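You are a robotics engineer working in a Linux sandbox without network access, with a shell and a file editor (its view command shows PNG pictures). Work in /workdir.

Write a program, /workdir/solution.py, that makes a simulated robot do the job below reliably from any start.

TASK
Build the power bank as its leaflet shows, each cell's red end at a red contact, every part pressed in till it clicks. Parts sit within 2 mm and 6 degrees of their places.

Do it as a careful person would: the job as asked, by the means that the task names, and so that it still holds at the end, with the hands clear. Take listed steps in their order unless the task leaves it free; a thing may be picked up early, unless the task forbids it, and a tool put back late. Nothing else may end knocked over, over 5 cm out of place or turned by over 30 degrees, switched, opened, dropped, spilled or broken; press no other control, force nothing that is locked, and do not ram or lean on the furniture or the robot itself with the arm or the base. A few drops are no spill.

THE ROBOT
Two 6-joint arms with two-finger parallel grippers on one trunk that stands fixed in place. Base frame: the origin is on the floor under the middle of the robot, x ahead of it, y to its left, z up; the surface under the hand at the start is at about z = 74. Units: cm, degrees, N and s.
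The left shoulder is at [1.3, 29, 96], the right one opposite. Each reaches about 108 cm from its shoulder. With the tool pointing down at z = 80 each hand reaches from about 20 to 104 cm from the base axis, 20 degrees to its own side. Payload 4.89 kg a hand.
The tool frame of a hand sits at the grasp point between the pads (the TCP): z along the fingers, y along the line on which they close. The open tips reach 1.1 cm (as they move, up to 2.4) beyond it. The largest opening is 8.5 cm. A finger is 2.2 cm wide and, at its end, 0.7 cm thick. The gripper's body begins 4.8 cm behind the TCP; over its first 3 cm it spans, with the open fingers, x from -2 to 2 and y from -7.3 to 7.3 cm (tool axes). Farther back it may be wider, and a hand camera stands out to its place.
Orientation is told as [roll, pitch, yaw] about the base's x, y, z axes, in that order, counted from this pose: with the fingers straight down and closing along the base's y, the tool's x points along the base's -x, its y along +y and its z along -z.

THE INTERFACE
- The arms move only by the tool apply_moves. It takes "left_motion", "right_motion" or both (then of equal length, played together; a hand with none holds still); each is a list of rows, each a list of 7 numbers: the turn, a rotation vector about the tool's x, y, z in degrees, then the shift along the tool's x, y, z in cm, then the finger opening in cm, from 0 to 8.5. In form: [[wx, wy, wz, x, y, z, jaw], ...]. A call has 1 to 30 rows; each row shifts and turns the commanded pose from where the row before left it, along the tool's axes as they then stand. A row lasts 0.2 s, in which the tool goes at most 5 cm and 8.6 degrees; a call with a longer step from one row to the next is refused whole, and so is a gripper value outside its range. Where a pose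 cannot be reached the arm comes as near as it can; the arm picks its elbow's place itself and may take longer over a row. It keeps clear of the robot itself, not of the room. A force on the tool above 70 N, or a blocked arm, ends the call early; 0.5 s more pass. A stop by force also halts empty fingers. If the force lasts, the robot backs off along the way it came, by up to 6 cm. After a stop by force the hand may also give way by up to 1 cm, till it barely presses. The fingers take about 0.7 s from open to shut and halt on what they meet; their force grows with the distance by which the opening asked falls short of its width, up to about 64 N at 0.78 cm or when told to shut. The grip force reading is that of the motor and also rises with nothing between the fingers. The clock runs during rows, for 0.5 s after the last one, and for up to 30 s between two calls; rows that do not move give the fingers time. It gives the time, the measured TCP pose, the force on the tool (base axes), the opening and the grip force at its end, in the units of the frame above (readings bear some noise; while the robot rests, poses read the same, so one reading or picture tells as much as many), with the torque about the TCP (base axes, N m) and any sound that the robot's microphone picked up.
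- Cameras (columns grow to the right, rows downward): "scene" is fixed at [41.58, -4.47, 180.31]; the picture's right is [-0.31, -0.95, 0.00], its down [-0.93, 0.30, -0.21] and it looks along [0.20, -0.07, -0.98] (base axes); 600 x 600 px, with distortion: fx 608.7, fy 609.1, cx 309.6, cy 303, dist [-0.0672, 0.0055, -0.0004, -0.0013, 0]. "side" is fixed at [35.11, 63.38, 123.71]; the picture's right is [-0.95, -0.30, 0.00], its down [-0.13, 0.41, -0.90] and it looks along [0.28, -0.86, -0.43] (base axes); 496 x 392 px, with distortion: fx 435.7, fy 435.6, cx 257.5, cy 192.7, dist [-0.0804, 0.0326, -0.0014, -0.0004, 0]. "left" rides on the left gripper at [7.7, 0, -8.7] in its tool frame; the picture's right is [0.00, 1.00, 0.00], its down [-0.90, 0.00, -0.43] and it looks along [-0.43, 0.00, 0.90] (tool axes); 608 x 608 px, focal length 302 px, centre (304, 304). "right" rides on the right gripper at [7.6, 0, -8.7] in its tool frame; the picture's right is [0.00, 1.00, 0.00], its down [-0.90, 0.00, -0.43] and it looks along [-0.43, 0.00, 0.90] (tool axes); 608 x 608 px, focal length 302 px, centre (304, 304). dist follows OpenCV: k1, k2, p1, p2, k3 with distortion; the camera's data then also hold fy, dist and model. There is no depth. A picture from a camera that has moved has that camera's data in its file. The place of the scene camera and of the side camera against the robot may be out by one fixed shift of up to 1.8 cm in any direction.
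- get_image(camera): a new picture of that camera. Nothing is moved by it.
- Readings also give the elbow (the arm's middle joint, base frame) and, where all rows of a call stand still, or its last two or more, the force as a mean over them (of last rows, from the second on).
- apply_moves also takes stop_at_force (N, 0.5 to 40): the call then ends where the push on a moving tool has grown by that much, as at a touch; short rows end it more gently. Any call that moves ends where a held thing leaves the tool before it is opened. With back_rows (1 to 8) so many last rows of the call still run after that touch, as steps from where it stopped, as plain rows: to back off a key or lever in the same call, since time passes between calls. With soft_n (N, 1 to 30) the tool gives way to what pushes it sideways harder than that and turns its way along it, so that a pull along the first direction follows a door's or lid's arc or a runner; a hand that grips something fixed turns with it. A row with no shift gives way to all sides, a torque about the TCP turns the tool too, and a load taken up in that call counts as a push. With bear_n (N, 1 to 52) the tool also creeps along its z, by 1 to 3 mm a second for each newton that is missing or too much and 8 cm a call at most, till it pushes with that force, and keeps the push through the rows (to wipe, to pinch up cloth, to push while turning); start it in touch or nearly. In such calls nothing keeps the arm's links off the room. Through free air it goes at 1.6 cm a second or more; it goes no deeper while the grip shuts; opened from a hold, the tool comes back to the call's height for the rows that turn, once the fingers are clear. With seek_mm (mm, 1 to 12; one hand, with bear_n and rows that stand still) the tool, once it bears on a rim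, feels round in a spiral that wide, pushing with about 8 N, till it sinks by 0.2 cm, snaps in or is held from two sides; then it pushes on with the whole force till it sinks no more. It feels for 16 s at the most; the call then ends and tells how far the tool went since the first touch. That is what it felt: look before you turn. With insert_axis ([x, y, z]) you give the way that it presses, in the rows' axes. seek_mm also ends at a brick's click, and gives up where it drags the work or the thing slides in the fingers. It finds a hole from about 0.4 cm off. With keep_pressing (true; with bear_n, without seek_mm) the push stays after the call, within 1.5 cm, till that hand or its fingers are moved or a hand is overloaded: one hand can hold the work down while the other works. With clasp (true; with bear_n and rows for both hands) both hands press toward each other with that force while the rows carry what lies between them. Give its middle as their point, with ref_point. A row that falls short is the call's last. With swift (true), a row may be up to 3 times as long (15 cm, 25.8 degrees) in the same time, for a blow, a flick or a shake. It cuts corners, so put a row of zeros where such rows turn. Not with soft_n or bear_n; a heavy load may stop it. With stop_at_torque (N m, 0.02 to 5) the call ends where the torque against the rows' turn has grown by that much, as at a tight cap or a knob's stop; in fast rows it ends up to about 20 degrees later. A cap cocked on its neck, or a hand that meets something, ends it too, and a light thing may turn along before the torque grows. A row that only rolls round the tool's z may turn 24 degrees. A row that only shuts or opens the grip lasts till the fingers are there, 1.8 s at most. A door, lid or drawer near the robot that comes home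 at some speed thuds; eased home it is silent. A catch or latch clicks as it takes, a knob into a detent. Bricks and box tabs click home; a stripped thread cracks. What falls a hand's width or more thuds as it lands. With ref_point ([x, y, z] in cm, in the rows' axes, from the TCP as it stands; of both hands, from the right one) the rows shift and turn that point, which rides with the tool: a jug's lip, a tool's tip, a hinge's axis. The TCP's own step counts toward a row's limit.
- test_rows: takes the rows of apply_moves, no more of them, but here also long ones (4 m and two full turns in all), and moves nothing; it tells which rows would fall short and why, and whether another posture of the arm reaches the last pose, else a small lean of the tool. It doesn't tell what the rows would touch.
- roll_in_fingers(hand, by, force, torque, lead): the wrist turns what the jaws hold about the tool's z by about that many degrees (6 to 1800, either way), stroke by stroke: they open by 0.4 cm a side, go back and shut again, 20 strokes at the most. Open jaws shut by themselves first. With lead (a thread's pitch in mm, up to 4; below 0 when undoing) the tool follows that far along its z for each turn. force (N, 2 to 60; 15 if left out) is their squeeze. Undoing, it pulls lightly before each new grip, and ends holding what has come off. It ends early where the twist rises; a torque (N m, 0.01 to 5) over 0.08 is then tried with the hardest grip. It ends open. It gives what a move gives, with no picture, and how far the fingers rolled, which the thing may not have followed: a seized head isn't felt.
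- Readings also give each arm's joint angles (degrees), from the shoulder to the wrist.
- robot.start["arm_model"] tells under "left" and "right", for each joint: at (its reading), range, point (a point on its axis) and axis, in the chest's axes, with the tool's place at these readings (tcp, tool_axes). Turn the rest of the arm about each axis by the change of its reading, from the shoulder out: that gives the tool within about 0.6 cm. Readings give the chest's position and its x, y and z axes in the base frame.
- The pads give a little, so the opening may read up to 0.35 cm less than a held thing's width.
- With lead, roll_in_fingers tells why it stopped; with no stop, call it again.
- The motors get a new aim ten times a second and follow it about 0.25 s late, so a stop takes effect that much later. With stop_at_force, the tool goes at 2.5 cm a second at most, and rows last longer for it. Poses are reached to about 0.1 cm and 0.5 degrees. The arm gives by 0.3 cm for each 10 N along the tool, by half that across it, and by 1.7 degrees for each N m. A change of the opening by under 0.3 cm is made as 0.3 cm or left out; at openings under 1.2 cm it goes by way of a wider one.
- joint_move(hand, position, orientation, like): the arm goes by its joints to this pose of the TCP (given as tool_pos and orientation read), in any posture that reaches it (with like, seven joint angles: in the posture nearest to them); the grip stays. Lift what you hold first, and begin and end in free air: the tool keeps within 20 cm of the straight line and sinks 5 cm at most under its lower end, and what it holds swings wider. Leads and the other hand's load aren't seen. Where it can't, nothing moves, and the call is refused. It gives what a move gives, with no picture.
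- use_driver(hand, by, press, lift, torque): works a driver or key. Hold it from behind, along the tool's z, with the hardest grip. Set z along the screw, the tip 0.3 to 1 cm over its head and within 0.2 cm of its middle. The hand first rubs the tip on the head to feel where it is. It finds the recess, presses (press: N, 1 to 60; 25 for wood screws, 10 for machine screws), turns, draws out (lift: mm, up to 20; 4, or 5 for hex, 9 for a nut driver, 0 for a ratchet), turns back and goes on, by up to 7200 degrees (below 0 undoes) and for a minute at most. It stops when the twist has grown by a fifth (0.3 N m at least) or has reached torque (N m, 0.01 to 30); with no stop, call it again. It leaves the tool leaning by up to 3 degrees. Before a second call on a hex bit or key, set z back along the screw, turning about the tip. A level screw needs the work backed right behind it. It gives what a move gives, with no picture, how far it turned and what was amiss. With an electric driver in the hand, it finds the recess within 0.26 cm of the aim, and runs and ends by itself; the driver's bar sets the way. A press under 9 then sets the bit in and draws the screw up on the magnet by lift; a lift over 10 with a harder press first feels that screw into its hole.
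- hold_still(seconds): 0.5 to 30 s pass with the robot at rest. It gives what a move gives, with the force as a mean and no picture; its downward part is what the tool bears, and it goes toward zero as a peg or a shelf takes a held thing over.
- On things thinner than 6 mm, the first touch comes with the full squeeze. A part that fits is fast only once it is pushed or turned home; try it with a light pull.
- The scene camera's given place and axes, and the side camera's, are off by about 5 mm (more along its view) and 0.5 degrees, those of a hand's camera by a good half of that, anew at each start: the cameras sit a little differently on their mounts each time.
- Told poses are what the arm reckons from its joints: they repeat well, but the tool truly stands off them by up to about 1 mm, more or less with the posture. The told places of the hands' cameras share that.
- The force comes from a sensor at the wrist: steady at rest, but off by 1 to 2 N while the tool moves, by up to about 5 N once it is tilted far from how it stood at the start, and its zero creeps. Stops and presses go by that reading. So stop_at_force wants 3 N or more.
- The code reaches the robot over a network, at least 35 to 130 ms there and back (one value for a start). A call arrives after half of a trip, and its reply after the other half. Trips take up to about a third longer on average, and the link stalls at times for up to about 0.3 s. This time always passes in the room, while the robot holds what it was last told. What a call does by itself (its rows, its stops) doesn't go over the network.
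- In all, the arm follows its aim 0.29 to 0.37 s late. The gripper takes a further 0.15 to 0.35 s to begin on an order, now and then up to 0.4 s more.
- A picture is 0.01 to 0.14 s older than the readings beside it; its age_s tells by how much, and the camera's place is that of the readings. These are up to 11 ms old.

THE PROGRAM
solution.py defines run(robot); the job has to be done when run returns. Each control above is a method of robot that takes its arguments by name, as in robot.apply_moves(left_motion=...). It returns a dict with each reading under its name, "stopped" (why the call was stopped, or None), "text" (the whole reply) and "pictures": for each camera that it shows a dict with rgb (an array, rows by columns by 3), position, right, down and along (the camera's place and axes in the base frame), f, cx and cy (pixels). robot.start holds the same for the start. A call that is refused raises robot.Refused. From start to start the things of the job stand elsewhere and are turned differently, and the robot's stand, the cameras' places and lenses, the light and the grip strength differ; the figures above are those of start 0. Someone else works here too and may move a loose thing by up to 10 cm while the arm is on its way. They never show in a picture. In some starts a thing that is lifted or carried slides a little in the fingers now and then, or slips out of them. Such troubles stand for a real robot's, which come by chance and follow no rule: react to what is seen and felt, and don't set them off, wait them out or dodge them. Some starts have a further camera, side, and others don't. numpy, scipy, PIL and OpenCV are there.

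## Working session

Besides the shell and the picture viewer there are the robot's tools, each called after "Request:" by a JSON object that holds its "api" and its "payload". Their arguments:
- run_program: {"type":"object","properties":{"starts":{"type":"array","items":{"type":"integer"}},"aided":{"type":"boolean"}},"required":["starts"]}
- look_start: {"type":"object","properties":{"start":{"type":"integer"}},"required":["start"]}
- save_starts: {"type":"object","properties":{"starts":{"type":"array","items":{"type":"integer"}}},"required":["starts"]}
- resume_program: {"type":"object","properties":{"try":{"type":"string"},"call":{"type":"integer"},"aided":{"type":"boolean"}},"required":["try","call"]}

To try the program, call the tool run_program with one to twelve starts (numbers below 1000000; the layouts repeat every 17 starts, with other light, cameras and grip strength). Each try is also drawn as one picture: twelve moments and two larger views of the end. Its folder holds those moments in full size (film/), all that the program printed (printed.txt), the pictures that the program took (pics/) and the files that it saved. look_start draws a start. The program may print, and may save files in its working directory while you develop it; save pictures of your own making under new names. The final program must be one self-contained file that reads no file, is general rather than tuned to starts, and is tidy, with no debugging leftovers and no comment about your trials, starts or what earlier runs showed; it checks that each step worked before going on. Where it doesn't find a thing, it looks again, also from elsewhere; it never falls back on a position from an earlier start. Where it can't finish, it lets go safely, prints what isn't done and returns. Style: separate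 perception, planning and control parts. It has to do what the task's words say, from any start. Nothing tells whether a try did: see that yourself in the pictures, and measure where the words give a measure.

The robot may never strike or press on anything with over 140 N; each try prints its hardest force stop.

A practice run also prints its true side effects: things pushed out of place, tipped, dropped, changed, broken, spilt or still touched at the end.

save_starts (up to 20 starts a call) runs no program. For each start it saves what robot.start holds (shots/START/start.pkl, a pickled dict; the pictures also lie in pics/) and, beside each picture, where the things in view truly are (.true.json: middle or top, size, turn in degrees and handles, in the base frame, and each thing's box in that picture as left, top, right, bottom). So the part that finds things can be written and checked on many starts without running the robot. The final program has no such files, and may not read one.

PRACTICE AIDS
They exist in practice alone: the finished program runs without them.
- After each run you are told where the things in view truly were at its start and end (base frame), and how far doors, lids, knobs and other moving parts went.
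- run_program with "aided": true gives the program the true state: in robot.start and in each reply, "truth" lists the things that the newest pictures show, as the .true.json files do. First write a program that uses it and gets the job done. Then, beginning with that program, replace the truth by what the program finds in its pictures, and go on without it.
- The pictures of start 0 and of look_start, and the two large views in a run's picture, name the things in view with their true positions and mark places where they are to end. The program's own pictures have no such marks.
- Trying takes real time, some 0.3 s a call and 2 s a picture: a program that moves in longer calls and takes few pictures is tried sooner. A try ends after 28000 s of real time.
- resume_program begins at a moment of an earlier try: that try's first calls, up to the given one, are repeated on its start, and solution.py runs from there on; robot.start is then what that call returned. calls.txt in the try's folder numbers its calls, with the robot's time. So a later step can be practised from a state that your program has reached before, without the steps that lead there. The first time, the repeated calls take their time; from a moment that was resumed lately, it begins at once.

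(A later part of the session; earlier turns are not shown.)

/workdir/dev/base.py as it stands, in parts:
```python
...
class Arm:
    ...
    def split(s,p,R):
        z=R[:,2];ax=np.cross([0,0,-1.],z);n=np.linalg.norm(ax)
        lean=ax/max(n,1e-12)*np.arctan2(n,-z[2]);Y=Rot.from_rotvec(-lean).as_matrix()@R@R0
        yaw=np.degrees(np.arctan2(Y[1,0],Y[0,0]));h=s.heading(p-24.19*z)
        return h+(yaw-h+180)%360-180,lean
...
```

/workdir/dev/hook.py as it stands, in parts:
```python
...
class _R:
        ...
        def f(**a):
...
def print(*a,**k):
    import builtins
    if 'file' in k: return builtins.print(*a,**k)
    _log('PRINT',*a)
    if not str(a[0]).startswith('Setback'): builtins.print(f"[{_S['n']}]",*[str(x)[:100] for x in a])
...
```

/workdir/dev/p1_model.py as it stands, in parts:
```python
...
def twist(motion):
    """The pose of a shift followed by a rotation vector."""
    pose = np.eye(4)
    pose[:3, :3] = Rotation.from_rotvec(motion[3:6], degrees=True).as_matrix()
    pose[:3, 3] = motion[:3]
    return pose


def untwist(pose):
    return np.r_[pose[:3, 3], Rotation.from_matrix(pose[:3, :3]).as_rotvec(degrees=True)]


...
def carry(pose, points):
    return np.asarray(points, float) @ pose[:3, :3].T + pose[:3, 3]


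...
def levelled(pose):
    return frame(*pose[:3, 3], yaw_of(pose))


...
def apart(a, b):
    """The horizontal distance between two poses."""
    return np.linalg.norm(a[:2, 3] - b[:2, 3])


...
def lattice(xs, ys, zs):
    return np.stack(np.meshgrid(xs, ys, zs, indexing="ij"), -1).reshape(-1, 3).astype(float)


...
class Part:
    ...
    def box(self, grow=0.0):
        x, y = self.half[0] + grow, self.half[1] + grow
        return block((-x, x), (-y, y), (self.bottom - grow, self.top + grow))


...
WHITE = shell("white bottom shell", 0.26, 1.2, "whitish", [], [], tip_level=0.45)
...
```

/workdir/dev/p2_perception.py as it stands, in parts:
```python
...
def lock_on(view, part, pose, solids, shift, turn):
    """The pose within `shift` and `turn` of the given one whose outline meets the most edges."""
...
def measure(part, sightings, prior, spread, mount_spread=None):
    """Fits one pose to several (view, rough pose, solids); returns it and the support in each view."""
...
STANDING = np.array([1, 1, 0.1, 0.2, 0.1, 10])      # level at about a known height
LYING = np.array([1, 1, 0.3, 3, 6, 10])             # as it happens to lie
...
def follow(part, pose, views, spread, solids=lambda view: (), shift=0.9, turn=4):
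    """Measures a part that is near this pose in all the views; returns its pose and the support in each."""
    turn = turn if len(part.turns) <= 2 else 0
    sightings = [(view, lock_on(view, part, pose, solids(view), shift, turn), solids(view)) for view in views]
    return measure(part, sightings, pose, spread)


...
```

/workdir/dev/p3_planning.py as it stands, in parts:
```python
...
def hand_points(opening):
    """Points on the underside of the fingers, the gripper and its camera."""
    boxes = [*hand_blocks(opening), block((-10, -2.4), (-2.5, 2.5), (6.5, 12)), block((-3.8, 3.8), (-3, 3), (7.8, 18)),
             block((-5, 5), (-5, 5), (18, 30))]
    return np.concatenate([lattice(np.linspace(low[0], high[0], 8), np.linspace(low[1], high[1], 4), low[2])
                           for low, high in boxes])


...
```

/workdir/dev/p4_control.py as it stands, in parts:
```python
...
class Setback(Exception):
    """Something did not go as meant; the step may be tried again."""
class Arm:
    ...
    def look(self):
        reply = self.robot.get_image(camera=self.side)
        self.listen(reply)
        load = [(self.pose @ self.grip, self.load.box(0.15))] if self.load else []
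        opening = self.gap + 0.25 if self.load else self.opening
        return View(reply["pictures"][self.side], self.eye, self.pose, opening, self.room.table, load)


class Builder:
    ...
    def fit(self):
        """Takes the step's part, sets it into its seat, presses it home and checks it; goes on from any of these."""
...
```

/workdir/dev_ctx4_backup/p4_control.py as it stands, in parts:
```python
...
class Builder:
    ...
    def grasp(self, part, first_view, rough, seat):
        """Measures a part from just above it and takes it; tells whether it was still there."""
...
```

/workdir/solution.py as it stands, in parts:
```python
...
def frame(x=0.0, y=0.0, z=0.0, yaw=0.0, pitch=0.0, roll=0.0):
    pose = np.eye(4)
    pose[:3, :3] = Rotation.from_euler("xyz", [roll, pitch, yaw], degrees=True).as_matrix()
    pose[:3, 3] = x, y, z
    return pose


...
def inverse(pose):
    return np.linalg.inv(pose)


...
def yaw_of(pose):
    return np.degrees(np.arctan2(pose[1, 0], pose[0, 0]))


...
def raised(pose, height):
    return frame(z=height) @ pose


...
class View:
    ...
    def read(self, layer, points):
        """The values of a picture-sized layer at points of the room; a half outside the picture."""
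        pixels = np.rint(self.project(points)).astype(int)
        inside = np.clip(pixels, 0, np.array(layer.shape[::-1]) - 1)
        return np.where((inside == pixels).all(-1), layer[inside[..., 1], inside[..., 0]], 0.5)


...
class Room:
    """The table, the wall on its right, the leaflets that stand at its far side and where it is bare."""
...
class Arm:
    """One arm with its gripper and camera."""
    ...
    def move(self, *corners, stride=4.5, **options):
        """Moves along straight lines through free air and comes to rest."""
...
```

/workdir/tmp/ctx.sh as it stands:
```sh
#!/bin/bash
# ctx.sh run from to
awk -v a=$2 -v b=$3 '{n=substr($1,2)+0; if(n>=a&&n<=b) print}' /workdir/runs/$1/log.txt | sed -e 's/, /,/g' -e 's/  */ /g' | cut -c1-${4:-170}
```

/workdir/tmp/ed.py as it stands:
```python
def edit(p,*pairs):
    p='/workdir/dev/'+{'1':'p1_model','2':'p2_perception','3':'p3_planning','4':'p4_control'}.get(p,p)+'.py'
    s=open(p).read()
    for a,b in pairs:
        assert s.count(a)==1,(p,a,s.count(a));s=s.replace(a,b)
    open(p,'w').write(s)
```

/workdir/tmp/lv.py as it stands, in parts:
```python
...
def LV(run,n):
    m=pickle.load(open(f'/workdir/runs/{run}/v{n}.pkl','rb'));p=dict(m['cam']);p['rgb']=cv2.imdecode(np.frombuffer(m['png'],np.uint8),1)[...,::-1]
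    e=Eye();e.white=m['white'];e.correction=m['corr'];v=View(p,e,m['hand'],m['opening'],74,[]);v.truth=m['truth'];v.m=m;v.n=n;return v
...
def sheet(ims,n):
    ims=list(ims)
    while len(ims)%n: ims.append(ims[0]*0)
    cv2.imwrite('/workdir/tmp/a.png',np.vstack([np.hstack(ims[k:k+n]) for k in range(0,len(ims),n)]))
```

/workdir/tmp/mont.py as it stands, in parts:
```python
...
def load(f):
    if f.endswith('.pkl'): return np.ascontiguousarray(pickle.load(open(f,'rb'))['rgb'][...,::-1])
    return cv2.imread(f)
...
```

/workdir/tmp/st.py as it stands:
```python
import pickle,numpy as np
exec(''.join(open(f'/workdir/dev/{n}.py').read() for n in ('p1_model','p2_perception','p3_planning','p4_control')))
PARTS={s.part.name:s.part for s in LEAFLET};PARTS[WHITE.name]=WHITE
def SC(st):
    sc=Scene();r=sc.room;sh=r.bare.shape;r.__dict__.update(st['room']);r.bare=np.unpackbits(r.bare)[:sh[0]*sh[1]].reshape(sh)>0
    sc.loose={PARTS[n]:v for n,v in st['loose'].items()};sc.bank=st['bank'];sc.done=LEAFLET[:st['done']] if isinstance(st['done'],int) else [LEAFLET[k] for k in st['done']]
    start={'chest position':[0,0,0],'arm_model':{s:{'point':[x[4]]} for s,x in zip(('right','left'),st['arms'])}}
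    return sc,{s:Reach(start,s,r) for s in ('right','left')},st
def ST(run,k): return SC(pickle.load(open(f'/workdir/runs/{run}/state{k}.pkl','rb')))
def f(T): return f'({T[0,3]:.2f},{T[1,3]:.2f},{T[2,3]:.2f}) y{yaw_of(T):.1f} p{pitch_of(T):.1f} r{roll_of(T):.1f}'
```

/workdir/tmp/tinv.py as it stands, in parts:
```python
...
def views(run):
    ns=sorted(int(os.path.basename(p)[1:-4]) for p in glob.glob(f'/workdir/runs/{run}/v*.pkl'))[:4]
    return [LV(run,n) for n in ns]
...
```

```bash
cd /workdir && grep -h "   cal " runs/0*/log.txt | sed 's/.*cal \[//; s/\]//' | python3 -c "
import sys,numpy as np
a=np.array([[float(x) for x in l.split()] for l in sys.stdin]);print(a.shape,a.std(0),abs(a).max(0));print(np.sort(a[:,2]))"; bash tmp/ctx.sh 033_start39 9 64 200 | cut -c1-260
```

```text
(144, 6) [0.18851593 0.15598718 0.36325785 0.21398477 0.31841753 0.23242185] [0.579 0.55  0.828 0.842 1.299 0.59 ]
[-0.801 -0.705 -0.667 -0.658 -0.654 -0.648 -0.62  -0.605 -0.605 -0.604
 -0.544 -0.541 -0.524 -0.524 -0.52  -0.52  -0.516 -0.514 -0.508 -0.504
 -0.503 -0.5   -0.475 -0.455 -0.45  -0.437 -0.435 -0.418 -0.373 -0.335
 -0.335 -0.322 -0.314 -0.311 -0.31  -0.298 -0.297 -0.288 -0.278 -0.273
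 -0.267 -0.249 -0.239 -0.214 -0.211 -0.21  -0.204 -0.202 -0.199 -0.191
 -0.182 -0.181 -0.173 -0.158 -0.144 -0.143 -0.118 -0.107 -0.104 -0.097
 -0.095 -0.07  -0.059 -0.057 -0.054 -0.032 -0.025 -0.005 -0.001 -0.
  0.001  0.002  0.004  0.009  0.013  0.021  0.036  0.039  0.042  0.046
  0.052  0.06   0.06   0.063  0.065  0.073  0.075  0.076  0.086  0.096
  0.108  0.114  0.116  0.116  0.12   0.135  0.138  0.139  0.148  0.158
  0.16   0.162  0.162  0.174  0.191  0.195  0.197  0.198  0.217  0.223
  0.224  0.232  0.309  0.32   0.322  0.324  0.329  0.383  0.415  0.418
  0.427  0.434  0.451  0.451  0.451  0.458  0.472  0.478  0.484  0.497
  0.498  0.51   0.515  0.517  0.518  0.537  0.544  0.551  0.558  0.586
  0.593  0.597  0.602  0.828]
[10] l 9 [73.98,37.98,109.98] [-0.1,0.0,0.0] tip 34.96 F [0.3,-0.5,0.4] w 8.52 0.1 
[10] survey wall -65.75 top cov (79,-47) white b (63,-20) grey mi (65,-32) cell (70,7) (76,7) (80,7) (68,-3) (67,-12) (76,-3) (53,-10) (87,-3) control (82,-18) torch m (80,-11) power b (75,-22) displa
[11] r 8 [65.88,-20.24,85.41] [0.1,-0.2,-0.5] tip 9.82 F [-0.1,-0.7,0.3] w 6.91 0.0 
[12] sight white bottom shell 12 0.70 (62.95,-20.30,74.05) y179 | 0.29 (64.92,-33.01,74.01) y-7.6
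[13] r 4 [62.97,-20.36,79.17] [0.1,-0.2,-0.5] tip 3.58 F [0.0,-0.2,0.4] w 6.91 0.1 
[14] fit white bottom shell [12,14] (62.86,-20.30,74.43) y179.6 p0.1 r0.4 [0.88 0.85] err [-0.24 0.1 0.48] -0.4 tilt 0 
[14] SEIZE white bottom shell (62.86,-20.30,76.69) y-0.4 p-0.0 r0.0 w5.10 grazes False doubt 0.4
[15] r 3 [62.85,-20.33,76.66] [0.1,-0.2,-0.5] tip 1.07 F [0.1,-0.2,0.4] w 6.91 0.1 
[16] r 3 [62.88,-20.32,76.69] [-0.2,0.2,-0.5] tip 0.67 F [0.2,-0.5,0.4] w 5.12 18.7 
[17] r 3 [62.85,-20.34,78.22] [-0.2,0.2,-0.5] tip 2.20 F [0.2,-0.2,-1.1] w 5.12 18.9 
[18] r 15 [40.07,-9.95,77.95] [-0.4,0.2,90.0] tip 1.93 F [1.8,0.4,12.2] w 5.12 19.5 snap 
[19] r 1 [40.07,-9.92,77.77] [-0.3,0.2,90.1] tip 1.75 F [0.8,-0.6,13.8] w 5.12 18.7 
[20] r 1 [40.08,-9.92,77.76] [-0.1,0.0,90.2] tip 1.74 F [-0.4,-1.7,17.7] w 5.12 19.4 
[21] r 3 [40.05,-9.92,77.76] [0.0,0.0,90.3] tip 2.00 F [-0.2,-0.2,0.3] w 6.24 0.2 
[22] r 2 [40.01,-10.1,80.02] [0.0,0.0,90.3] tip 4.26 F [0.2,-0.3,-0.5] w 6.24 0.0 
[22] ===== calibrate t=36.5
[23] r 24 [40.09,-12.89,94.02] [0.0,0.1,-89.8] tip 18.26 F [0.1,0.1,-0.8] w 6.24 0.0 
[24] sight white bottom shell 24 0.52 (40.11,-9.80,74.00) y-90.
[25] r 4 [45.08,-9.74,84.03] [0.0,0.1,-90.2] tip 8.27 F [-0.4,-0.3,-0.2] w 6.24 0.2 
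[27] r 5 [35.12,-20.35,82.4] [0.0,17.7,-90.2] tip 6.64 F [-0.1,0.0,-0.1] w 6.24 0.1 
[29] r 12 [43.77,-17.84,83.5] [19.9,0.1,-45.1] tip 7.74 F [-0.8,-0.4,0.1] w 6.24 0.1 
[31] r 11 [42.12,-4.81,84.66] [0.0,-11.8,-0.3] tip 8.90 F [-0.1,-1.0,-0.5] w 6.24 0.1 
[33] r 6 [47.15,-14.84,81.86] [0.0,21.9,0.0] tip 6.10 F [0.2,0.4,0.5] w 6.24 0.0 
[35] r 12 [37.78,-4.73,83.53] [-20.2,-0.1,44.7] tip 7.77 F [0.1,-0.4,-0.8] w 6.24 0.0 
[37] r 10 [35.17,-2.77,83.97] [0.1,-0.1,90.0] tip 8.21 F [0.4,-0.4,-0.1] w 6.24 0.1 
[39] r 4 [45.14,-5.81,83.98] [0.1,-0.1,90.0] tip 8.22 F [-0.3,-0.4,-0.2] w 6.24 0.1 
[40] fit white bottom shell [26,28,30,32,34,36,38,40] (40.16,-9.71,74.81) y-92.2 p0.2 r0.4 [0.25 0.52 0.44 0.5 0.27 0.4 0.51 0.3 ] err [ 0.16 -0.01 -0.44] -2.2 tilt 8 
[40] cal [ 0.156 -0.009 0.458 0.194 -0.645 -0.202]
[40] PRINT Setback: the views of the bottom shell disagree
[41] l 2 [74.01,37.95,109.96] [-0.1,0.0,0.0] tip 34.94 F [0.4,0.5,0.4] w 8.52 0.0 
[42] l 3 [74.02,37.93,112.43] [-0.1,0.0,0.0] tip 37.41 F [0.9,-0.3,-0.5] w 8.52 0.1 
[43] l 2 [74.03,37.95,110.02] [-0.1,0.0,0.0] tip 35.00 F [-0.3,-0.3,0.4] w 8.52 0.2 
[44] r 2 [45.11,-5.8,83.98] [0.1,-0.1,90.0] tip 8.22 F [-0.2,-0.3,-0.4] w 6.24 0.1 
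[45] r 3 [45.11,-5.82,86.49] [0.1,-0.1,89.9] tip 10.73 F [0.0,-0.1,-0.3] w 6.24 0.0 
[46] r 24 [40.12,-12.72,94.08] [0.1,-0.1,-90.1] tip 18.32 F [0.2,-0.5,-0.4] w 6.24 0.0 
[47] sight white bottom shell 47 0.54 (40.10,-9.82,74.00) y-90.
[48] r 4 [45.11,-9.78,84.03] [0.0,-0.1,-90.0] tip 8.27 F [-0.4,-0.7,0.3] w 6.24 0.1 
[50] r 5 [35.1,-20.38,82.36] [0.0,17.9,-90.0] tip 6.60 F [0.7,0.1,-0.1] w 6.24 0.0 
[52] r 12 [43.72,-17.84,83.52] [20.0,0.0,-45.2] tip 7.76 F [-0.6,-0.6,-0.1] w 6.24 0.0 
[54] r 11 [42.15,-4.8,84.62] [-0.1,-11.9,-0.1] tip 8.86 F [0.1,-0.7,0.2] w 6.24 0.1 
[56] r 6 [47.16,-14.9,81.94] [0.1,22.3,0.0] tip 6.18 F [-0.1,0.2,0.0] w 6.24 0.0 
[58] r 12 [37.77,-4.82,83.42] [-20.0,-0.1,45.0] tip 7.66 F [0.2,-1.1,0.0] w 6.24 0.1 
[60] r 10 [35.18,-2.8,83.98] [0.0,0.0,89.8] tip 8.22 F [0.5,-0.5,0.3] w 6.24 0.1 
[62] r 4 [45.15,-5.87,83.99] [0.0,0.0,89.7] tip 8.23 F [-0.5,-0.5,0.1] w 6.24 0.0 
[63] fit white bottom shell [49,51,53,55,57,59,61,63] (40.16,-9.68,74.81) y-92.0 p0.3 r0.3 [0.29 0.51 0.44 0.49 0.27 0.42 0.52 0.31] err [ 0.16 0.01 -0.44] -2.0 tilt 8 
[63] cal [ 0.218 -0.036 0.478 0.084 -0.782 -0.399]
[63] PRINT Setback: the views of the bottom shell disagree
[64] l 2 [74.03,37.96,110.03] [-0.1,0.0,0.0] tip 35.01 F [0.9,-0.3,0.1] w 8.52 0.1 
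```

```bash
cd /workdir && cat tmp/lv.py; ls runs/033_start39 | head -20; ls shots | wc -l
```

```text
from st import *
import sys,glob,time,json,os,re
np.set_printoptions(precision=2,suppress=True,linewidth=170)
def LV(run,n):
    m=pickle.load(open(f'/workdir/runs/{run}/v{n}.pkl','rb'));p=dict(m['cam']);p['rgb']=cv2.imdecode(np.frombuffer(m['png'],np.uint8),1)[...,::-1]
    e=Eye();e.white=m['white'];e.correction=m['corr'];v=View(p,e,m['hand'],m['opening'],74,[]);v.truth=m['truth'];v.m=m;v.n=n;return v
def crop(v,c,half,size=160):
    p=v.project(np.array([c]))[0];s=half*v.focal/np.linalg.norm(v.camera[:3,3]-c);k=size/2/s
    M=np.array([[k,0,size/2-k*p[0]],[0,k,size/2-k*p[1]]]);return cv2.warpAffine(np.uint8(v.rgb-8)[...,::-1],M,(size,size),flags=cv2.INTER_CUBIC),M
def sheet(ims,n):
    ims=list(ims)
    while len(ims)%n: ims.append(ims[0]*0)
    cv2.imwrite('/workdir/tmp/a.png',np.vstack([np.hstack(ims[k:k+n]) for k in range(0,len(ims),n)]))
calls.txt
film.png
log.txt
printed.txt
room.pkl
solution.py
v101.pkl
v103.pkl
v105.pkl
v107.pkl
v109.pkl
v116.pkl
v118.pkl
v12.pkl
v120.pkl
v122.pkl
v124.pkl
v126.pkl
v128.pkl
v130.pkl
17
```

```bash
cd /workdir/tmp && cat st.py && python3 -c "
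from lv import *
R='033_start39'
ns=sorted(int(re.findall(r'v(\d+)',f)[-1]) for f in glob.glob(f'../runs/{R}/v*.pkl'))[:7]
ims=[]
for n in ns:
    v=LV(R,n);print(n,[(np.round(t['centre'],1).tolist()) for t in v.truth if 'lith' in t['name']])
    ims.append(cv2.resize(np.uint8(v.rgb-8)[...,::-1],(450,450)))
sheet(ims,4)
"
```

```text
import pickle,numpy as np
exec(''.join(open(f'/workdir/dev/{n}.py').read() for n in ('p1_model','p2_perception','p3_planning','p4_control')))
PARTS={s.part.name:s.part for s in LEAFLET};PARTS[WHITE.name]=WHITE
def SC(st):
    sc=Scene();r=sc.room;sh=r.bare.shape;r.__dict__.update(st['room']);r.bare=np.unpackbits(r.bare)[:sh[0]*sh[1]].reshape(sh)>0
    sc.loose={PARTS[n]:v for n,v in st['loose'].items()};sc.bank=st['bank'];sc.done=LEAFLET[:st['done']] if isinstance(st['done'],int) else [LEAFLET[k] for k in st['done']]
    start={'chest position':[0,0,0],'arm_model':{s:{'point':[x[4]]} for s,x in zip(('right','left'),st['arms'])}}
    return sc,{s:Reach(start,s,r) for s in ('right','left')},st
def ST(run,k): return SC(pickle.load(open(f'/workdir/runs/{run}/state{k}.pkl','rb')))
def f(T): return f'({T[0,3]:.2f},{T[1,3]:.2f},{T[2,3]:.2f}) y{yaw_of(T):.1f} p{pitch_of(T):.1f} r{roll_of(T):.1f}'
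2 [[53.3, -10.2, 74.9], [69.4, 6.5, 75.4], [75.9, 6.7, 75.4], [80.1, 6.7, 75.4], [67.5, -2.7, 75.4], [67.1, -11.9, 74.9]]
4 [[53.3, -10.2, 74.9], [69.4, 6.5, 75.4], [75.9, 6.7, 75.4], [80.1, 6.7, 75.4], [67.5, -2.7, 75.4], [67.1, -11.9, 74.9]]
7 [[53.3, -10.2, 74.9], [69.4, 6.5, 75.4], [75.9, 6.7, 75.4], [80.1, 6.7, 75.4], [67.5, -2.7, 75.4], [67.1, -11.9, 74.9]]
9 [[53.3, -10.2, 74.9], [69.4, 6.5, 75.4], [75.9, 6.7, 75.4], [80.1, 6.7, 75.4], [67.5, -2.7, 75.4], [67.1, -11.9, 74.9]]
12 [[53.3, -10.2, 74.9], [69.4, 6.5, 75.4], [75.9, 6.7, 75.4], [80.1, 6.7, 75.4], [67.5, -2.7, 75.4], [67.1, -11.9, 74.9]]
14 [[53.3, -10.2, 74.9], [69.4, 6.5, 75.4], [75.9, 6.7, 75.4], [80.1, 6.7, 75.4], [67.5, -2.7, 75.4], [67.1, -11.9, 74.9]]
24 [[41.2, -3.8, 74.9], [69.4, 6.5, 75.4], [75.9, 6.7, 75.4], [80.1, 6.7, 75.4], [67.5, -2.7, 75.4], [67.1, -11.9, 74.9]]
```

View /workdir/tmp/a.png

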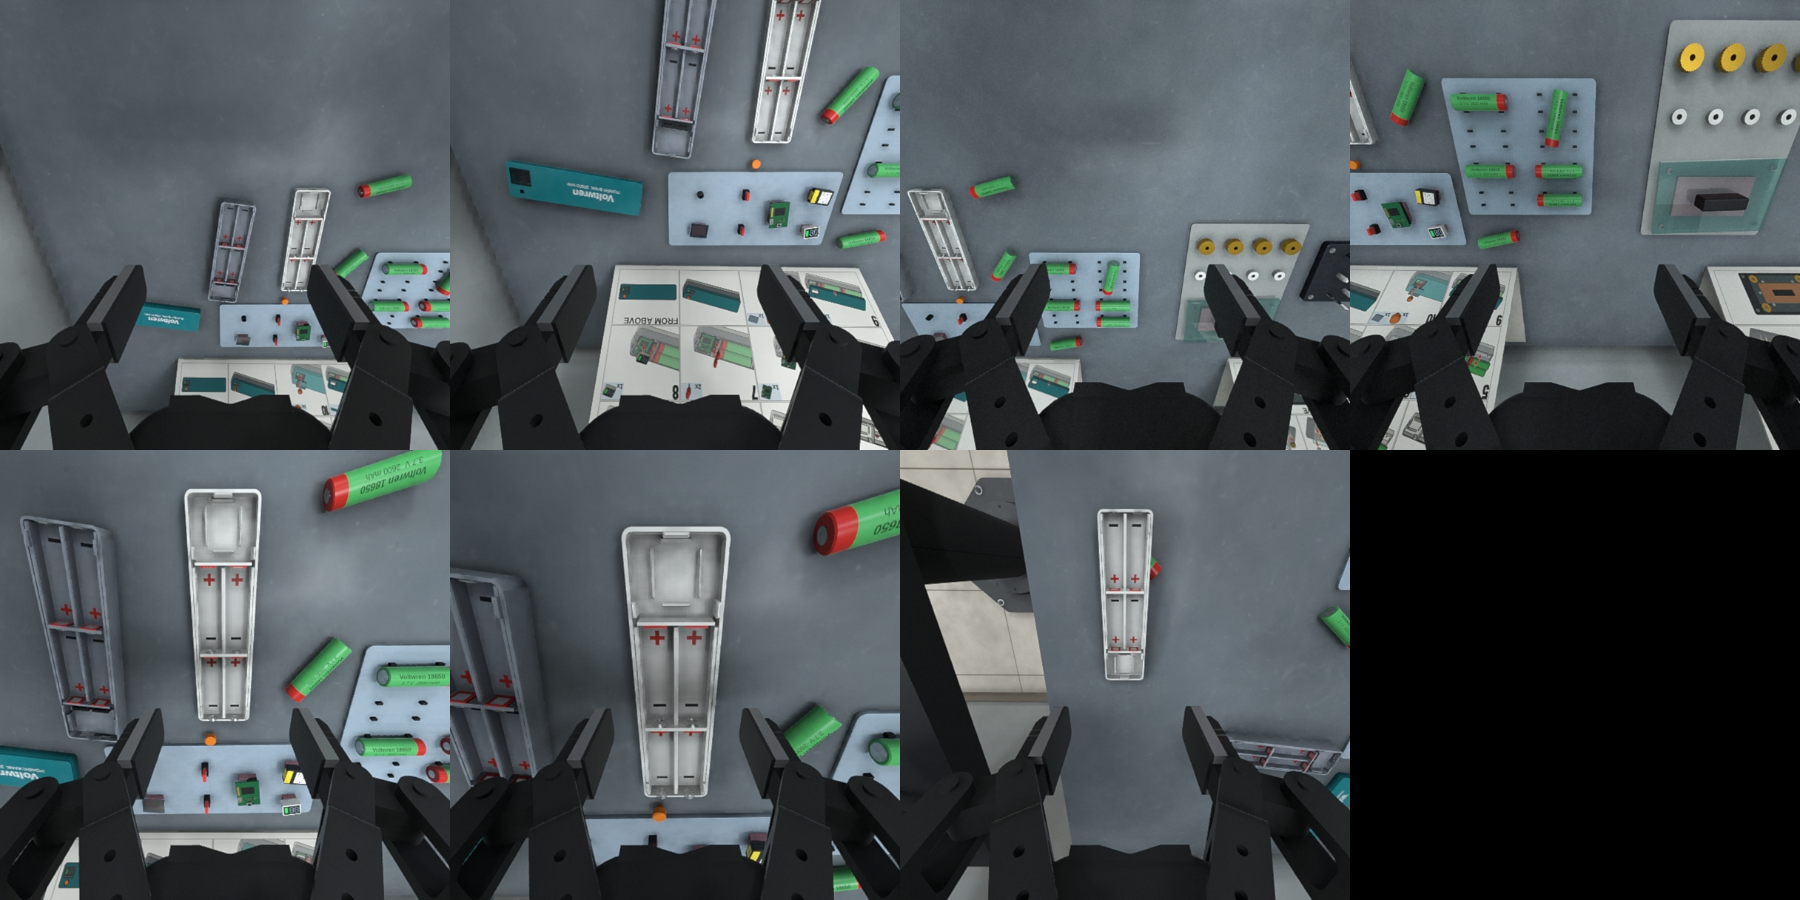

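```bash
cd /workdir && cat > tmp/mkx.py <<'E'
import sys
s=''.join(open(f'/workdir/dev/{n}.py').read() for n in ('p1_model','p2_perception','p3_planning','p4_control'))
open('/workdir/solution.py','w').write(s+open(sys.argv[1]).read())
E
cat > dev/y1.py <<'E'

def run(robot):
    robot.start.setdefault('arm_model',{'right':{'point':[[1.3,-29,0]]}})
    room=Room(74);arm=Arm(robot,'right',room);arm.jaw=4.75
    def tr():
        t=robot.get_image(camera='right')['truth']
        sh=[x for x in t if 'white bottom' in x['name']][0]
        c=min([x for x in t if 'lith' in x['name']],key=lambda x:x['centre'][0]);return sh,c
    arm.move(raised(arm.aim,16))
    sh,c=tr();print(sh['centre'],sh['yaw'],c['centre'],c['yaw'])
    S=frame(*sh['centre'],sh['yaw'])@frame(z=-0.75);grip=inverse(arm.pose)@S
    C=frame(*c['centre'],c['yaw'])
    seat=frame(-5.76,1.11,1.18)
    H=C@inverse(seat)@inverse(grip)
    print('hand',H[:3,3],yaw_of(H))
    for h in (19,15,12,10,8,7,6,5,4.5,4,3.5,3,2.6):
        arm.move(raised(H,h));print(h,arm.clicked,arm.force)
        if arm.clicked: break
    sh,c=tr();print(sh['centre'],sh['yaw'],c['centre'],c['yaw'])
E
python3 tmp/mkx.py dev/y1.py; sed -n 15,20p runs/033_start39/calls.txt | cut -c1-200
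```

```text
15 23.6 s apply_moves
16 26.0 s apply_moves
17 27.3 s apply_moves
18 31.1 s apply_moves
19 32.0 s apply_moves
20 32.9 s apply_moves
```

Request:
{"api": "resume_program", "payload": {"try": "033_start39", "call": 17, "aided": true}}

```text
start 39: the program ran to its end; ended at 43 s after 13 calls; force stops 0; side effects: pb shell is still touched; picture: runs/034_start39/film.png
truly, at the start (base frame, cm): white bottom shell middle [63.1, -20.4, 74.7], turned 180.0 degrees; grey middle shell middle [64.7, -32.2, 75.2], turned -8.0 degrees; torch module middle [79.5, -12.3, 75.7], turned -98.0 degrees; green control board middle [82.3, -17.7, 75.8], turned -84.0 degrees; charge display middle [85.1, -12.3, 75.7], turned -80.0 degrees; red blade fuse middle [85.1, -22.7, 75.4], turned -90.0 degrees; red blade fuse middle [79.5, -22.7, 75.4], turned -90.0 degrees; teal top cover middle [78.7, -47.1, 74.6], turned -100.0 degrees; smoked window pane middle [85.1, -29.3, 75.4], turned -97.0 degrees; orange power button middle [75.1, -21.9, 74.6], turned 36.0 degrees; green lithium cell middle [53.3, -10.2, 74.9], turned -75.0 degrees; green lithium cell middle [69.4, 6.5, 75.4], turned -13.0 degrees; green lithium cell middle [75.9, 6.7, 75.4], turned -90.0 degrees; green lithium cell middle [80.1, 6.7, 75.4], turned -90.0 degrees; green lithium cell middle [67.5, -2.7, 75.4], turned 90.0 degrees; green lithium cell middle [67.1, -11.9, 74.9], turned -37.0 degrees
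truly, at the end (base frame, cm): white bottom shell middle [53.8, -16.0, 78.7], turned -75.0 degrees; grey middle shell middle [64.7, -32.2, 75.2], turned -8.0 degrees; torch module middle [79.5, -12.3, 75.7], turned -98.0 degrees; green control board middle [82.3, -17.7, 75.8], turned -84.0 degrees; charge display middle [85.1, -12.3, 75.7], turned -80.0 degrees; red blade fuse middle [85.1, -22.7, 75.4], turned -90.0 degrees; red blade fuse middle [79.5, -22.7, 75.4], turned -90.0 degrees; teal top cover middle [78.7, -47.1, 74.6], turned -100.0 degrees; smoked window pane middle [85.1, -29.3, 75.4], turned -97.0 degrees; orange power button middle [75.1, -21.9, 74.6], turned 36.0 degrees; green lithium cell middle [53.4, -10.2, 74.9], turned -75.0 degrees; green lithium cell middle [69.4, 6.5, 75.4], turned -13.0 degrees; green lithium cell middle [75.9, 6.7, 75.4], turned -90.0 degrees; green lithium cell middle [80.1, 6.7, 75.4], turned -90.0 degrees; green lithium cell middle [67.5, -2.7, 75.4], turned 90.0 degrees; green lithium cell middle [67.1, -11.9, 74.9], turned -37.0 degrees
[63.0, -20.3, 92.2] 179.0 [53.3, -10.2, 74.9] -75.0
hand [ 53.79431623 -16.20616727  76.44      ] 105.5
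19 False [ 0.7 -0.6 -0.9]
15 False [-0.3 -0.5 -0.2]
12 False [ 0.  -0.6  0. ]
10 False [-0.4  0.1  0.2]
8 False [ 0.5 -0.4  0.3]
7 False [-0.2 -0.4  0.4]
6 False [ 0.2  0.  -0.2]
5 False [-0.2 -0.1  0. ]
4.5 False [-0.1 -0.3  0. ]
4 True [-0.2 -1.8  5.2]
[53.8, -16.0, 78.7] -75.0 [53.4, -10.2, 74.9] -75.0
```

```bash
cd /workdir/tmp && cat > e1.py <<'E'
from ed import edit
edit('2',('''HELD = np.array([0.5, 0.1, 0.08, 0.5, 1.5, 1])      # between the fingers
''','''HELD = np.array([0.5, 0.1, 0.08, 0.5, 1.5, 1])      # between the fingers
MOUNTED = np.array([0.3, 0.3, 0.5, 0.4, 0.4, 0.4])  # the same for a camera on its hand
'''),
('''def button_at_rest(''','''def align_eye(views, rough):
    """Corrects a camera's mount so that its views show the bottom shell on the table; returns its pose or None."""
    eye = views[0].eye
    fits = [(0.6, eye.correction, None)]
    for depth in (-0.7, 0, 0.7):
        eye.correction = frame(z=depth)
        sightings = [(view, lock_on(view, WHITE, rough, (), 1.2, 4), ()) for view in views]
        pose, support = measure(WHITE, sightings, rough, STANDING, MOUNTED)
        fits.append((min(support), eye.correction, levelled(pose)))
    _, eye.correction, pose = max(fits, key=lambda fit: fit[0])
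    return pose


def button_at_rest('''))
edit('4',('''        sightings = [(view, lock_on(view, WHITE, self.scene.bank, (), 1.0, 4), ()) for view in views]
        pose, support = measure(WHITE, sightings, self.scene.bank, STANDING, [0.3] * 3 + [0.4] * 3)
        if min(support) < 0.6:
            arm.eye.correction = np.eye(4)
            raise Setback("the views of the bottom shell disagree")
        self.scene.bank = levelled(pose)
''','''        pose = align_eye(views, self.scene.bank)
        if pose is None:
            raise Setback("the views of the bottom shell disagree")
        self.scene.bank = pose
'''),
('''        pose, support = follow(part, grasp.pose, [first_view, arm.look()], LYING, turn=3)
''','''        if part is WHITE:
            align_eye([first_view], grasp.pose)
        pose, support = follow(part, grasp.pose, [first_view, arm.look()], LYING, turn=3)
'''),
('''        """Goes to a pose with the fingers and the load above this level on the way."""
        points = hand_points(self.jaw)
        if self.load:
            points = np.r_[points, carry(self.grip, lattice(*self.load.box().T))]
''','''        """Goes to a pose with the fingers and the load above this level on the way.

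        A shell is carried higher over the table, since its clips catch parts that it passes closely.
        """
        points = hand_points(self.jaw)
        if self.load:
            points = np.r_[points, carry(self.grip, lattice(*self.load.box().T))]
            level += 4 * (self.load.is_shell and apart(self.aim, goal) > 3)
'''))
E
python3 e1.py; cat > tcal.py <<'E'
from lv import *
rng=np.random.default_rng(0)
v=LV('033_start37',12);v.eye.correction=np.eye(4)
t=time.time();p=align_eye([v],frame(54.07,-17.54,74.01,54));print(f(p),untwist(v.eye.correction),time.time()-t)
for R in ('033_start38','033_start40','033_start41','033_start42','031_start33'):
    for l in open(f'../runs/{R}/log.txt'):
        m=re.search(r'fit white bottom shell \[([\d, ]+)\] \(([^)]*)\) y(\S+)',l)
        if m and m[1].count(',')>4:
            vs=[LV(R,int(n)) for n in m[1].split(',')];e=vs[0].eye;e.correction=np.eye(4)
            for v in vs:v.eye=e
            x,y,z=map(float,m[2].split(','));t=time.time()
            p=align_eye(vs,frame(x+.2,y-.2,74,float(m[3])));c0=e.correction;print(R,f(p),untwist(c0),round(time.time()-t,1))
            bad=twist(np.r_[rng.choice([-.5,.5],2),rng.choice([-1.3,1.3]),rng.choice([-.7,.7],3)])
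            for v in vs:v.told=v.told@c0@inverse(bad)
            e.correction=np.eye(4);p=align_eye(vs,frame(x+.5,y-.5,74,float(m[3])));print('   ',p is not None and f(p),untwist(inverse(bad)@e.correction))
E
python3 tcal.py
```

```text
(54.07,-17.45,74.05) y54.6 p-0.0 r0.0 [-0.   -0.15  0.83  0.22  0.15  0.08] 0.6286232471466064
033_start38 (55.92,-19.78,73.97) y-90.2 p0.0 r0.0 [-0.01 -0.17 -0.37 -0.19  0.07 -0.06] 4.3
    (55.92,-19.78,73.96) y-90.2 p0.0 r0.0 [-0.01 -0.    0.   -0.    0.03  0.01]
033_start38 (55.90,-19.87,74.04) y-90.3 p0.0 r0.0 [-0.31 -0.09  0.23  0.17  0.   -0.07] 3.3
    (55.89,-19.88,74.05) y-90.3 p0.0 r0.0 [ 0.03  0.01  0.    0.01 -0.1  -0.02]
033_start40 (37.99,-13.78,73.99) y-90.1 p0.0 r0.0 [ 0.09  0.06 -0.51  0.04  0.16  0.11] 4.2
    (37.99,-13.78,73.99) y-90.1 p0.0 r0.0 [ 0.   -0.01 -0.   -0.02 -0.01 -0.  ]
033_start40 (37.97,-13.85,74.07) y-90.1 p0.0 r0.0 [ 0.05  0.26  0.19  0.04 -0.18 -0.25] 4.2
    (37.97,-13.85,74.07) y-90.1 p0.0 r0.0 [ 0.   -0.   -0.   -0.01 -0.    0.  ]
033_start41 (45.05,-6.16,73.95) y-89.7 p0.0 r0.0 [-0.15  0.14 -0.03 -0.29  0.03  0.11] 4.2
    (45.05,-6.16,73.95) y-89.7 p0.0 r0.0 [ 0.01  0.   -0.    0.01 -0.02 -0.01]
033_start41 (45.02,-6.17,74.01) y-89.5 p0.0 r0.0 [-0.13 -0.08  0.06  0.1  -0.01 -0.31] 4.0
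    (45.02,-6.17,74.01) y-89.5 p0.0 r0.0 [-0.   -0.    0.   -0.01  0.01  0.  ]
033_start42 (45.06,-9.81,73.96) y-89.9 p0.0 r0.0 [ 0.26  0.12 -0.5   0.16  0.13 -0.47] 3.8
    (45.06,-9.81,73.96) y-89.9 p0.0 r0.0 [-0.    0.01  0.    0.03  0.    0.  ]
033_start42 (45.02,-9.82,73.96) y-89.8 p0.0 r0.0 [-0.17  0.11 -0.07 -0.03  0.31 -0.33] 5.0
    (45.02,-9.82,73.96) y-89.8 p0.0 r0.0 [ 0.01 -0.   -0.   -0.   -0.02 -0.01]
031_start33 (45.00,-10.39,73.99) y-89.4 p0.0 r0.0 [ 0.2   0.3   0.32 -0.13  0.    0.19] 5.2
    (45.00,-10.39,73.99) y-89.4 p0.0 r0.0 [ 0.    0.    0.    0.01 -0.   -0.  ]
031_start33 (44.98,-10.39,73.94) y-89.4 p0.0 r0.0 [ 0.1  -0.19 -0.8   0.04 -0.14  0.04] 4.6
    (44.98,-10.39,73.94) y-89.4 p0.0 r0.0 [ 0.   -0.   -0.   -0.01 -0.01 -0.01]
```

```bash
cd /workdir && for s in 38 40 41 42; do python3 tmp/ev2.py 033_start$s 0 99 60 | cut -c1-2600; done
```

```text
== 033_start38
== 033_start40
== 033_start41
== 033_start42
```

```bash
cd /workdir && cat tmp/ev2.py | head -40; for s in 38 40; do python3 tmp/ev2.py 033_start$s 0 9999 70 | cut -c1-2600; done
```

```text
"""ev2.py run [from to] : compact events"""
import re,sys,glob
lo,hi=(int(sys.argv[2]),int(sys.argv[3])) if len(sys.argv)>3 else (0,9999)
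mx=int(sys.argv[4]) if len(sys.argv)>4 else 25
for d in sorted(glob.glob(f'/workdir/runs/{sys.argv[1]}*')):
    print('==',d[14:]);steps=[];cur=None;first=True
    for l in open(d+'/log.txt'):
        m=re.match(r'\[(\d+)\] (.*)',l)
        if not m: continue
        n=int(m[1]);t=m[2].strip()
        if t.startswith('====='): cur=[n,t[6:].split(' t=')[0],[]];steps.append(cur);continue
        if not lo<=n<=hi: continue
        e=None
        if t.startswith('INJECT'): e='INJ'
        elif t.startswith('FIND'):
            m=re.search(r'\ds (\S+) \[(.*?)\] t(\d+) err \[(.*?)\] (\S+) tilt (\d+)',t)
            if m:
                err=sum(float(x)**2 for x in m[4].split())**.5
                e=f"F{float(m[1]):.1f}({','.join(m[2].split())})t{m[3]}/{m[6]}e{err:.1f}"
            else: e='F-' if not re.search(r'\ds \S',t) else 'F?'+t.split('s ',1)[1][:28]
            if cur[2] and cur[2][-1][1].startswith('F') and n-cur[2][-1][0]<8 and not cur[2][-1][1].startswith('F-'): cur[2].pop()
        elif t.startswith('ASIDE'): e='aside'+t.split()[-1]
        elif t.startswith('SLIDE'): e=('topple' if t.split()[1]=='2' else 'slide')+(','.join(t.split('True')[1].split()) if 'True' in t else '-')
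        elif t.startswith('survey'):
            if not first: e='survey'
            first=False
        elif t.startswith('PRINT'):
            t=t[6:].replace('Setback: ','')
            if 'injected' in t or 'is built' in t: continue
            e='SLIP' if 'left the tool' in t else '"'+re.sub(r'\b(the|The) ','',t)[:52]+'"'
        if e: cur[2].append((n,e))
    for k,(n,name,ev) in enumerate(steps):
        if ev:
            end=steps[k+1][0] if k+1<len(steps) else -1
            print(f' {name} [{n}-{end}]:',' '.join(f'{n}:{e}' if not e.startswith('F') or i<3 else e for i,(n,e) in enumerate(ev[:mx])),f'...+{len(ev)-mx}' if len(ev)>mx else '')
== 033_start38
 12 fuse [424-760]: 431:INJ 450:F0.7(77.9,-18.5,74.8)t83/90e0.1 457:slide[-4.3,2.6] F0.7(77.9,-18.5,74.8)t80/90e0.1 472:"something is in way of fingers at fuse" F1.2(77.9,-18.5,74.6)t74/90e0.2 492:"something is in way of fingers at fuse" F0.7(77.9,-18.5,74.7)t86/90e0.1 515:slide[-4.2,2.7] F0.7(77.9,-18.4,74.7)t75/90e0.1 531:"something is in way of fingers at fuse" F0.6(77.9,-18.4,74.7)t79/90e0.1 549:"something is in way of fingers at fuse" F1.2(77.9,-18.4,74.6)t77/90e0.2 574:slide[-4.2,2.7] F0.7(77.9,-18.4,74.7)t78/90e0.1 590:"something is in way of fingers at fuse" F1.2(77.9,-18.3,74.6)t76/90e0.2 610:"something is in way of fingers at fuse" F0.7(77.9,-18.3,74.7)t76/90e0.1 632:slide[-4.3,2.6] F0.7(77.9,-18.4,74.7)t82/90e0.1 647:"something is in way of fingers at fuse" F0.6(77.9,-18.4,74.7)t82/90e0.1 666:"something is in way of fingers at fuse" F1.1(77.9,-18.4,74.6)t77/90e0.2 690:slide[-2.5,1.6] F0.7(77.9,-18.3,74.7)t80/90e0.1 705:"something is in way of fingers at fuse" F1.2(77.9,-18.4,74.6)t77/90e0.1 724:"right arm stopped: stopped in row 3 (right hand): fo" F1.2(78.,-18.3,74.5)t74/90e0.2 748:slide[-2.5,1.6] F0.6(78.,-18.3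,74.7)t85/90e0.1 755:"FAILED 12 fuse" 
 13 display [760-798]: 769:INJ 788:F1.9(55.4,-27.3,77.7)t0/0e0.1 
 14 top cover [798-932]: 811:INJ 830:F1.8(62.9,-19.9,74.6)t0/0e0.1 838:aside0 F1.8(46.,-4.,74.6)t0/0e0.1 862:INJ F1.8(47.1,-18.,74.6)t0/0e0.1 
 15 window pane [932-1099]: 939:INJ 958:F0.7(60.1,-27.1,77.3)t30/0e3.5 966:"fingers did not close on window pane" F0.6(55.8,-29.6,75.5)t46/0e6.5 997:"fingers did not close on window pane" F1.1(61.7,-27.,74.2)t0/0e0.2 1026:slide[-0.1,-5.,] F0.9(56.6,-30.,74.4)t16/0e5.2 1049:"fingers did not close on window pane" F0.7(61.6,-31.4,74.2)t0/0e0.1 
 16 power button [1099--1]: 1109:"fingers did not close on power button" 1126:F1.0(68.,-25.,74.6)t180/180e0.0 1134:aside65 F0.8(46.1,-9.5,74.6)t90/73e0.2 1171:INJ F1.0(56.9,-3.9,74.6)t0/0e0.1 1194:INJ F1.0(57.,-3.9,74.7)t0/0e0.1 1224:"power button does not enter its seat" 1269:"power button has not clicked in" F- 1306:survey F0.8(53.,-11.1,74.7)t180/180e0.2 1326:aside65 1327:SLIP F0.8(50.7,-10.7,74.7)t90/90e0.1 
== 033_start40
 4 torch module [177-214]: 185:INJ 202:F1.9(37.9,-21.2,74.8)t0/0e0.1 
 10 control board [367-441]: 374:INJ 393:F1.8(61.,-22.5,74.6)t0/0e0.0 406:slide[,0.1,-3.,] F1.7(61.,-24.8,74.6)t0/0e0.1 
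 11 fuse [441-688]: 448:INJ 465:F1.0(38.1,-19.3,77.6)t86/90e0.1 465:slide- 465:topple- 475:aside65 F1.2(49.,-4.1,74.2)t70/90e0.0 508:slide[,2.2,-2.,] F1.2(50.7,-5.8,74.3)t87/90e0.2 547:INJ F0.8(37.5,-19.2,77.9)t41/40e0.2 564:slide- 564:topple- 572:"fingers did not close on fuse" F1.1(37.6,-19.3,77.8)t92/90e0.2 587:slide- 587:topple- 596:aside20 F1.3(49.3,-4.,74.4)t90/90e0.2 628:slide[-2.,-2.3] F1.2(47.7,-5.8,74.2)t81/90e0.1 
 12 fuse [688-1024]: 695:INJ 708:F- 726:F1.0(79.3,-24.4,74.6)t89/90e0.2 736:slide[,1.3,-2.7] F1.3(79.6,-25.1,74.2)t77/90e0.1 747:"something is in way of fingers at fuse" F1.2(79.6,-25.,74.3)t85/90e0.2 765:"something is in way of fingers at fuse" F1.2(79.6,-25.,74.3)t87/90e0.1 780:slide- 783:"something is in way of fingers at fuse" F1.2(79.6,-25.,74.3)t79/90e0.1 798:slide- 801:"something is in way of fingers at fuse" F1.2(79.6,-25.,74.3)t86/90e0.1 816:slide- 819:"something is in way of fingers at fuse" F1.2(79.6,-25.1,74.3)t88/90e0.1 834:slide- 837:"something is in way of fingers at fuse" F1.2(79.6,-25.,74.3)t81/90e0.1 852:slide- 855:"something is in way of fingers at fuse" F1.2(79.6,-25.1,74.3)t86/90e0.2 870:slide- 873:"something is in way of fingers at fuse" F1.2(79.6,-25.,74.3)t87/90e0.2 888:slide- 891:"something is in way of fingers at fuse" F1.2(79.6,-25.,74.3)t87/90e0.1 906:slide- 909:"something is in way of fingers at fuse" F1.2(79.6,-25.1,74.3)t86/90e0.1 924:slide- 933:aside0 F1.3(49.1,-4.2,74.1)t78/90e0.1 965:slide[-2.1,-2.1] F0.8(47.4,-6.,74.1)t82/90e0.1 1019:"FAILED 12 fuse" 
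 13 display [1024-1098]: 1032:INJ 1051:F0.5(71.9,-18.2,75.4)t98/90e0.1 1055:aside60 F1.9(49.1,-4.,74.5)t0/0e0.0 
 14 top cover [1098-1191]: 1107:INJ 1126:F1.8(45.4,-14.4,74.6)t0/0e0.1 1134:INJ F1.8(45.5,-14.5,74.6)t0/0e0.1 
 15 window pane [1191-1443]: 1198:INJ 1217:F1.7(54.,-27.4,74.2)t0/0e0.1 1227:INJ F0.7(37.,-24.,75.6)t49/0e3.9 1256:"fingers did not close on window pane" F0.7(36.5,-24.,76.)t38/0e3.5 1278:"fingers did not close on window pane" F0.7(37.2,-24.2,74.5)t14/0e4.9 1293:slide- 1293:slide- 1293:"fingers can't get at window pane" F0.8(36.6,-24.1,74.7)t23/0e4.7 1308:slide- 1308:slide- 1308:"fingers can't get at window pane" F0.8(36.,-23.9,74.2)t0/0e5.1 1323:slide- 1323:slide- 1323:"fingers can't get at window pane" F0.8(35.9,-23.8,74.2)t0/0e5.1 1338:slide- 1350:"fingers did not close on window pane" F0.7(37.2,-24.2,75.3)t47/0e4.2 1365:slide- 1366:"right arm fell short of its way" F0.6(36.5,-24.,75.9)t38/0e3.6 1381:slide- 1392:"fingers did not close on window pane" F0.7(37.3,-24.2,74.9)t25/0e4.5 1407:slide- 1418:"fingers did not close on window pane" F0.7(36.9,-23.9,75.2)t44/0e4.1 1433:slide- 1433:slide- 1433:"fingers can't get at window pane" 1438:"FAILED 15 window pane too many setbacks" 
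 16 power button [1443--1]: 1450:INJ 1469:F1.0(53.3,-12.7,74.6)t0/0e0.1 
```

```bash
cd /workdir && for s in 41 42; do python3 tmp/ev2.py 033_start$s 0 9999 40 | cut -c1-1700; done
```

```text
== 033_start41
 2 cell [121-218]: 140:"cell lies aslant in its bay" 157:F1.1(43.8,-0.4,75.9)t4/168e0.1 174:"cell lies aslant in its bay" F1.1(43.7,-0.4,75.9)t4/168e0.1 
 4 torch module [247-287]: 256:INJ 275:F1.9(45.,-13.5,74.8)t0/0e0.0 
 5 grey middle shell [287-368]: 295:INJ 314:F1.8(55.5,-13.4,76.1)t7/7e0.1 326:slide[2.9,4.1] F1.9(58.5,-9.4,75.2)t0/0e0.1 
 10 control board [487-542]: 494:INJ 514:F1.8(77.2,-13.2,75.8)t0/0e0.1 
 11 fuse [542-650]: 551:INJ 570:F1.1(44.6,-11.8,77.7)t87/90e0.0 570:topple- 580:aside35 F1.3(55.1,-14.3,74.2)t85/90e0.2 
 12 fuse [650-772]: 658:INJ 677:F1.0(64.3,-14.7,74.5)t87/90e0.1 689:slide[-3.,-0.2] F1.1(61.1,-15.,74.5)t87/90e0.1 713:topple[-0.2,1.7] F1.2(61.,-14.2,74.1)t83/90e0.1 
 13 display [772-934]: 779:INJ 797:F0.5(77.4,-6.9,75.6)t112/90e0.3 799:"right arm stopped: stopped in row 3 (right hand): fo" F0.6(77.5,-7.1,75.4)t85/90e0.1 818:aside65 F1.9(54.9,-14.,74.4)t0/0e0.1 841:INJ F1.8(48.3,-17.1,74.4)t0/0e0.1 869:aside0 F1.9(54.1,-13.9,74.4)t0/0e0.1 
 14 top cover [934-996]: 941:INJ 952:F1.8(78.,-44.7,74.6)t0/0e0.1 962:survey 
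 15 window pane [996-1104]: 1003:INJ 1022:F1.7(64.4,-23.4,74.2)t0/0e0.1 1034:slide[-3.,0.] F1.8(64.2,-23.4,74.1)t4/0e0.1 1054:aside0 F1.7(57.1,-14.,74.2)t0/0e0.1 
 16 power button [1104--1]: 1110:F- 1145:survey 1158:F0.6(43.,-21.8,74.6)t90/90e0.1 1165:"right arm stopped: stopped in row 1 (right hand): fo" F0.9(42.9,-21.8,74.6)t90/90e0.1 1191:aside-10 F1.0(57.1,-14.1,74.6)t90/90e0.0 1228:INJ F1.1(48.,-21.8,78.8)t0/0e0.1 
== 033_start42
 10 control board [366-439]: 373:INJ 393:F1.6(77.3,-12.7,75.8)t0/0e0.1 397:INJ F1.7(57.5,-15.5,74.6)t0/0e0.1 
 11 fuse [439-487]: 446:INJ 459:F- 
 12 fuse [487-823]: 511:F1.3(85.6,-16.8,74.4)t109/90e0.2 514:"something is in way of fingers at fuse" 527:F1.2(85.6,-16.7,74.3)t97/90e0.1 536:aside0 F1.3(55.2,-9.9,74.2)t76/90e0.0 564:aside0 F1.2(54.9,-9.8,74.1)t80/90e0.1 609:INJ F0.6(46.8,-15.6,78.4)t145/40e0.7 637:aside5 F1.3(55.4,-9.6,74.1)t82/90e0.1 677:INJ F0.2(46.8,-14.6,77.4)t84/0e2.4 F0.2(46.6,-14.7,77.6)t79/0e2.1 736:survey F- F- F- F- F- F- F- F- F- 796:"no fuse is to be had" F- 815:survey 818:"FAILED 12 fuse" 
 13 display [823-870]: 830:INJ 847:F1.7(78.5,-7.5,75.4)t20/35e0.2 
 14 top cover [870-926]: 877:INJ 896:F1.7(66.8,-37.1,74.7)t0/2e0.2 
 15 window pane [926-1262]: 933:INJ 952:F1.6(55.2,-19.4,74.2)t0/0e0.1 964:slide[-0.1,3.,] F1.7(55.1,-17.,74.1)t4/0e0.1 984:aside0 F1.6(55.,-10.,74.)t6/0e0.1 1013:aside0 F1.6(55.,-10.1,74.1)t5/0e0.1 1042:aside0 F1.6(54.9,-10.,74.)t6/0e0.1 1072:aside0 F1.6(55.,-10.,74.1)t5/0e0.1 1105:"fingers did not close on window pane" F0.7(54.,-4.1,74.2)t0/0e0.1 1130:aside0 F1.6(55.,-10.1,74.1)t6/0e0.1 1159:aside0 F0.5(49.2,-8.9,79.4)t61/0e7.9 1187:"fingers did not close on window pane" F1.7(54.9,-10.,74.2)t0/0e0.1 1216:slide[0.,3.] F1.6(55.,-7.6,74.1)t7/0e0.1 1237:aside0 F0.5(54.1,-9.9,75.5)t85/0e1.7 1257:"FAILED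 15 window pane" 
 16 power button [1262--1]: 1269:INJ 1288:F0.8(56.8,-22.7,74.6)t180/180e0.0 1296:aside65 F1.0(55.,-10.6,74.6)t0/56e0.2 1356:"power button has not clicked in" F1.0(48.5,-16.8,78.8)t0/180e0.4 1416:"power button has not clicked in" F1.0(48.5,-17.5,78.8)t0/180e0.4 1474:"right arm stopped: stopped in row 1 (right hand): fo" F0.9(48.5,-17.4,78.8)t0/180e0.4 1533:"power button has not clicked in" F0.9(48.3,-17.5,78.8)t0/180e0.4 1593:"FAILED 16 power button" 1598:"right arm fell short of its way" 
```

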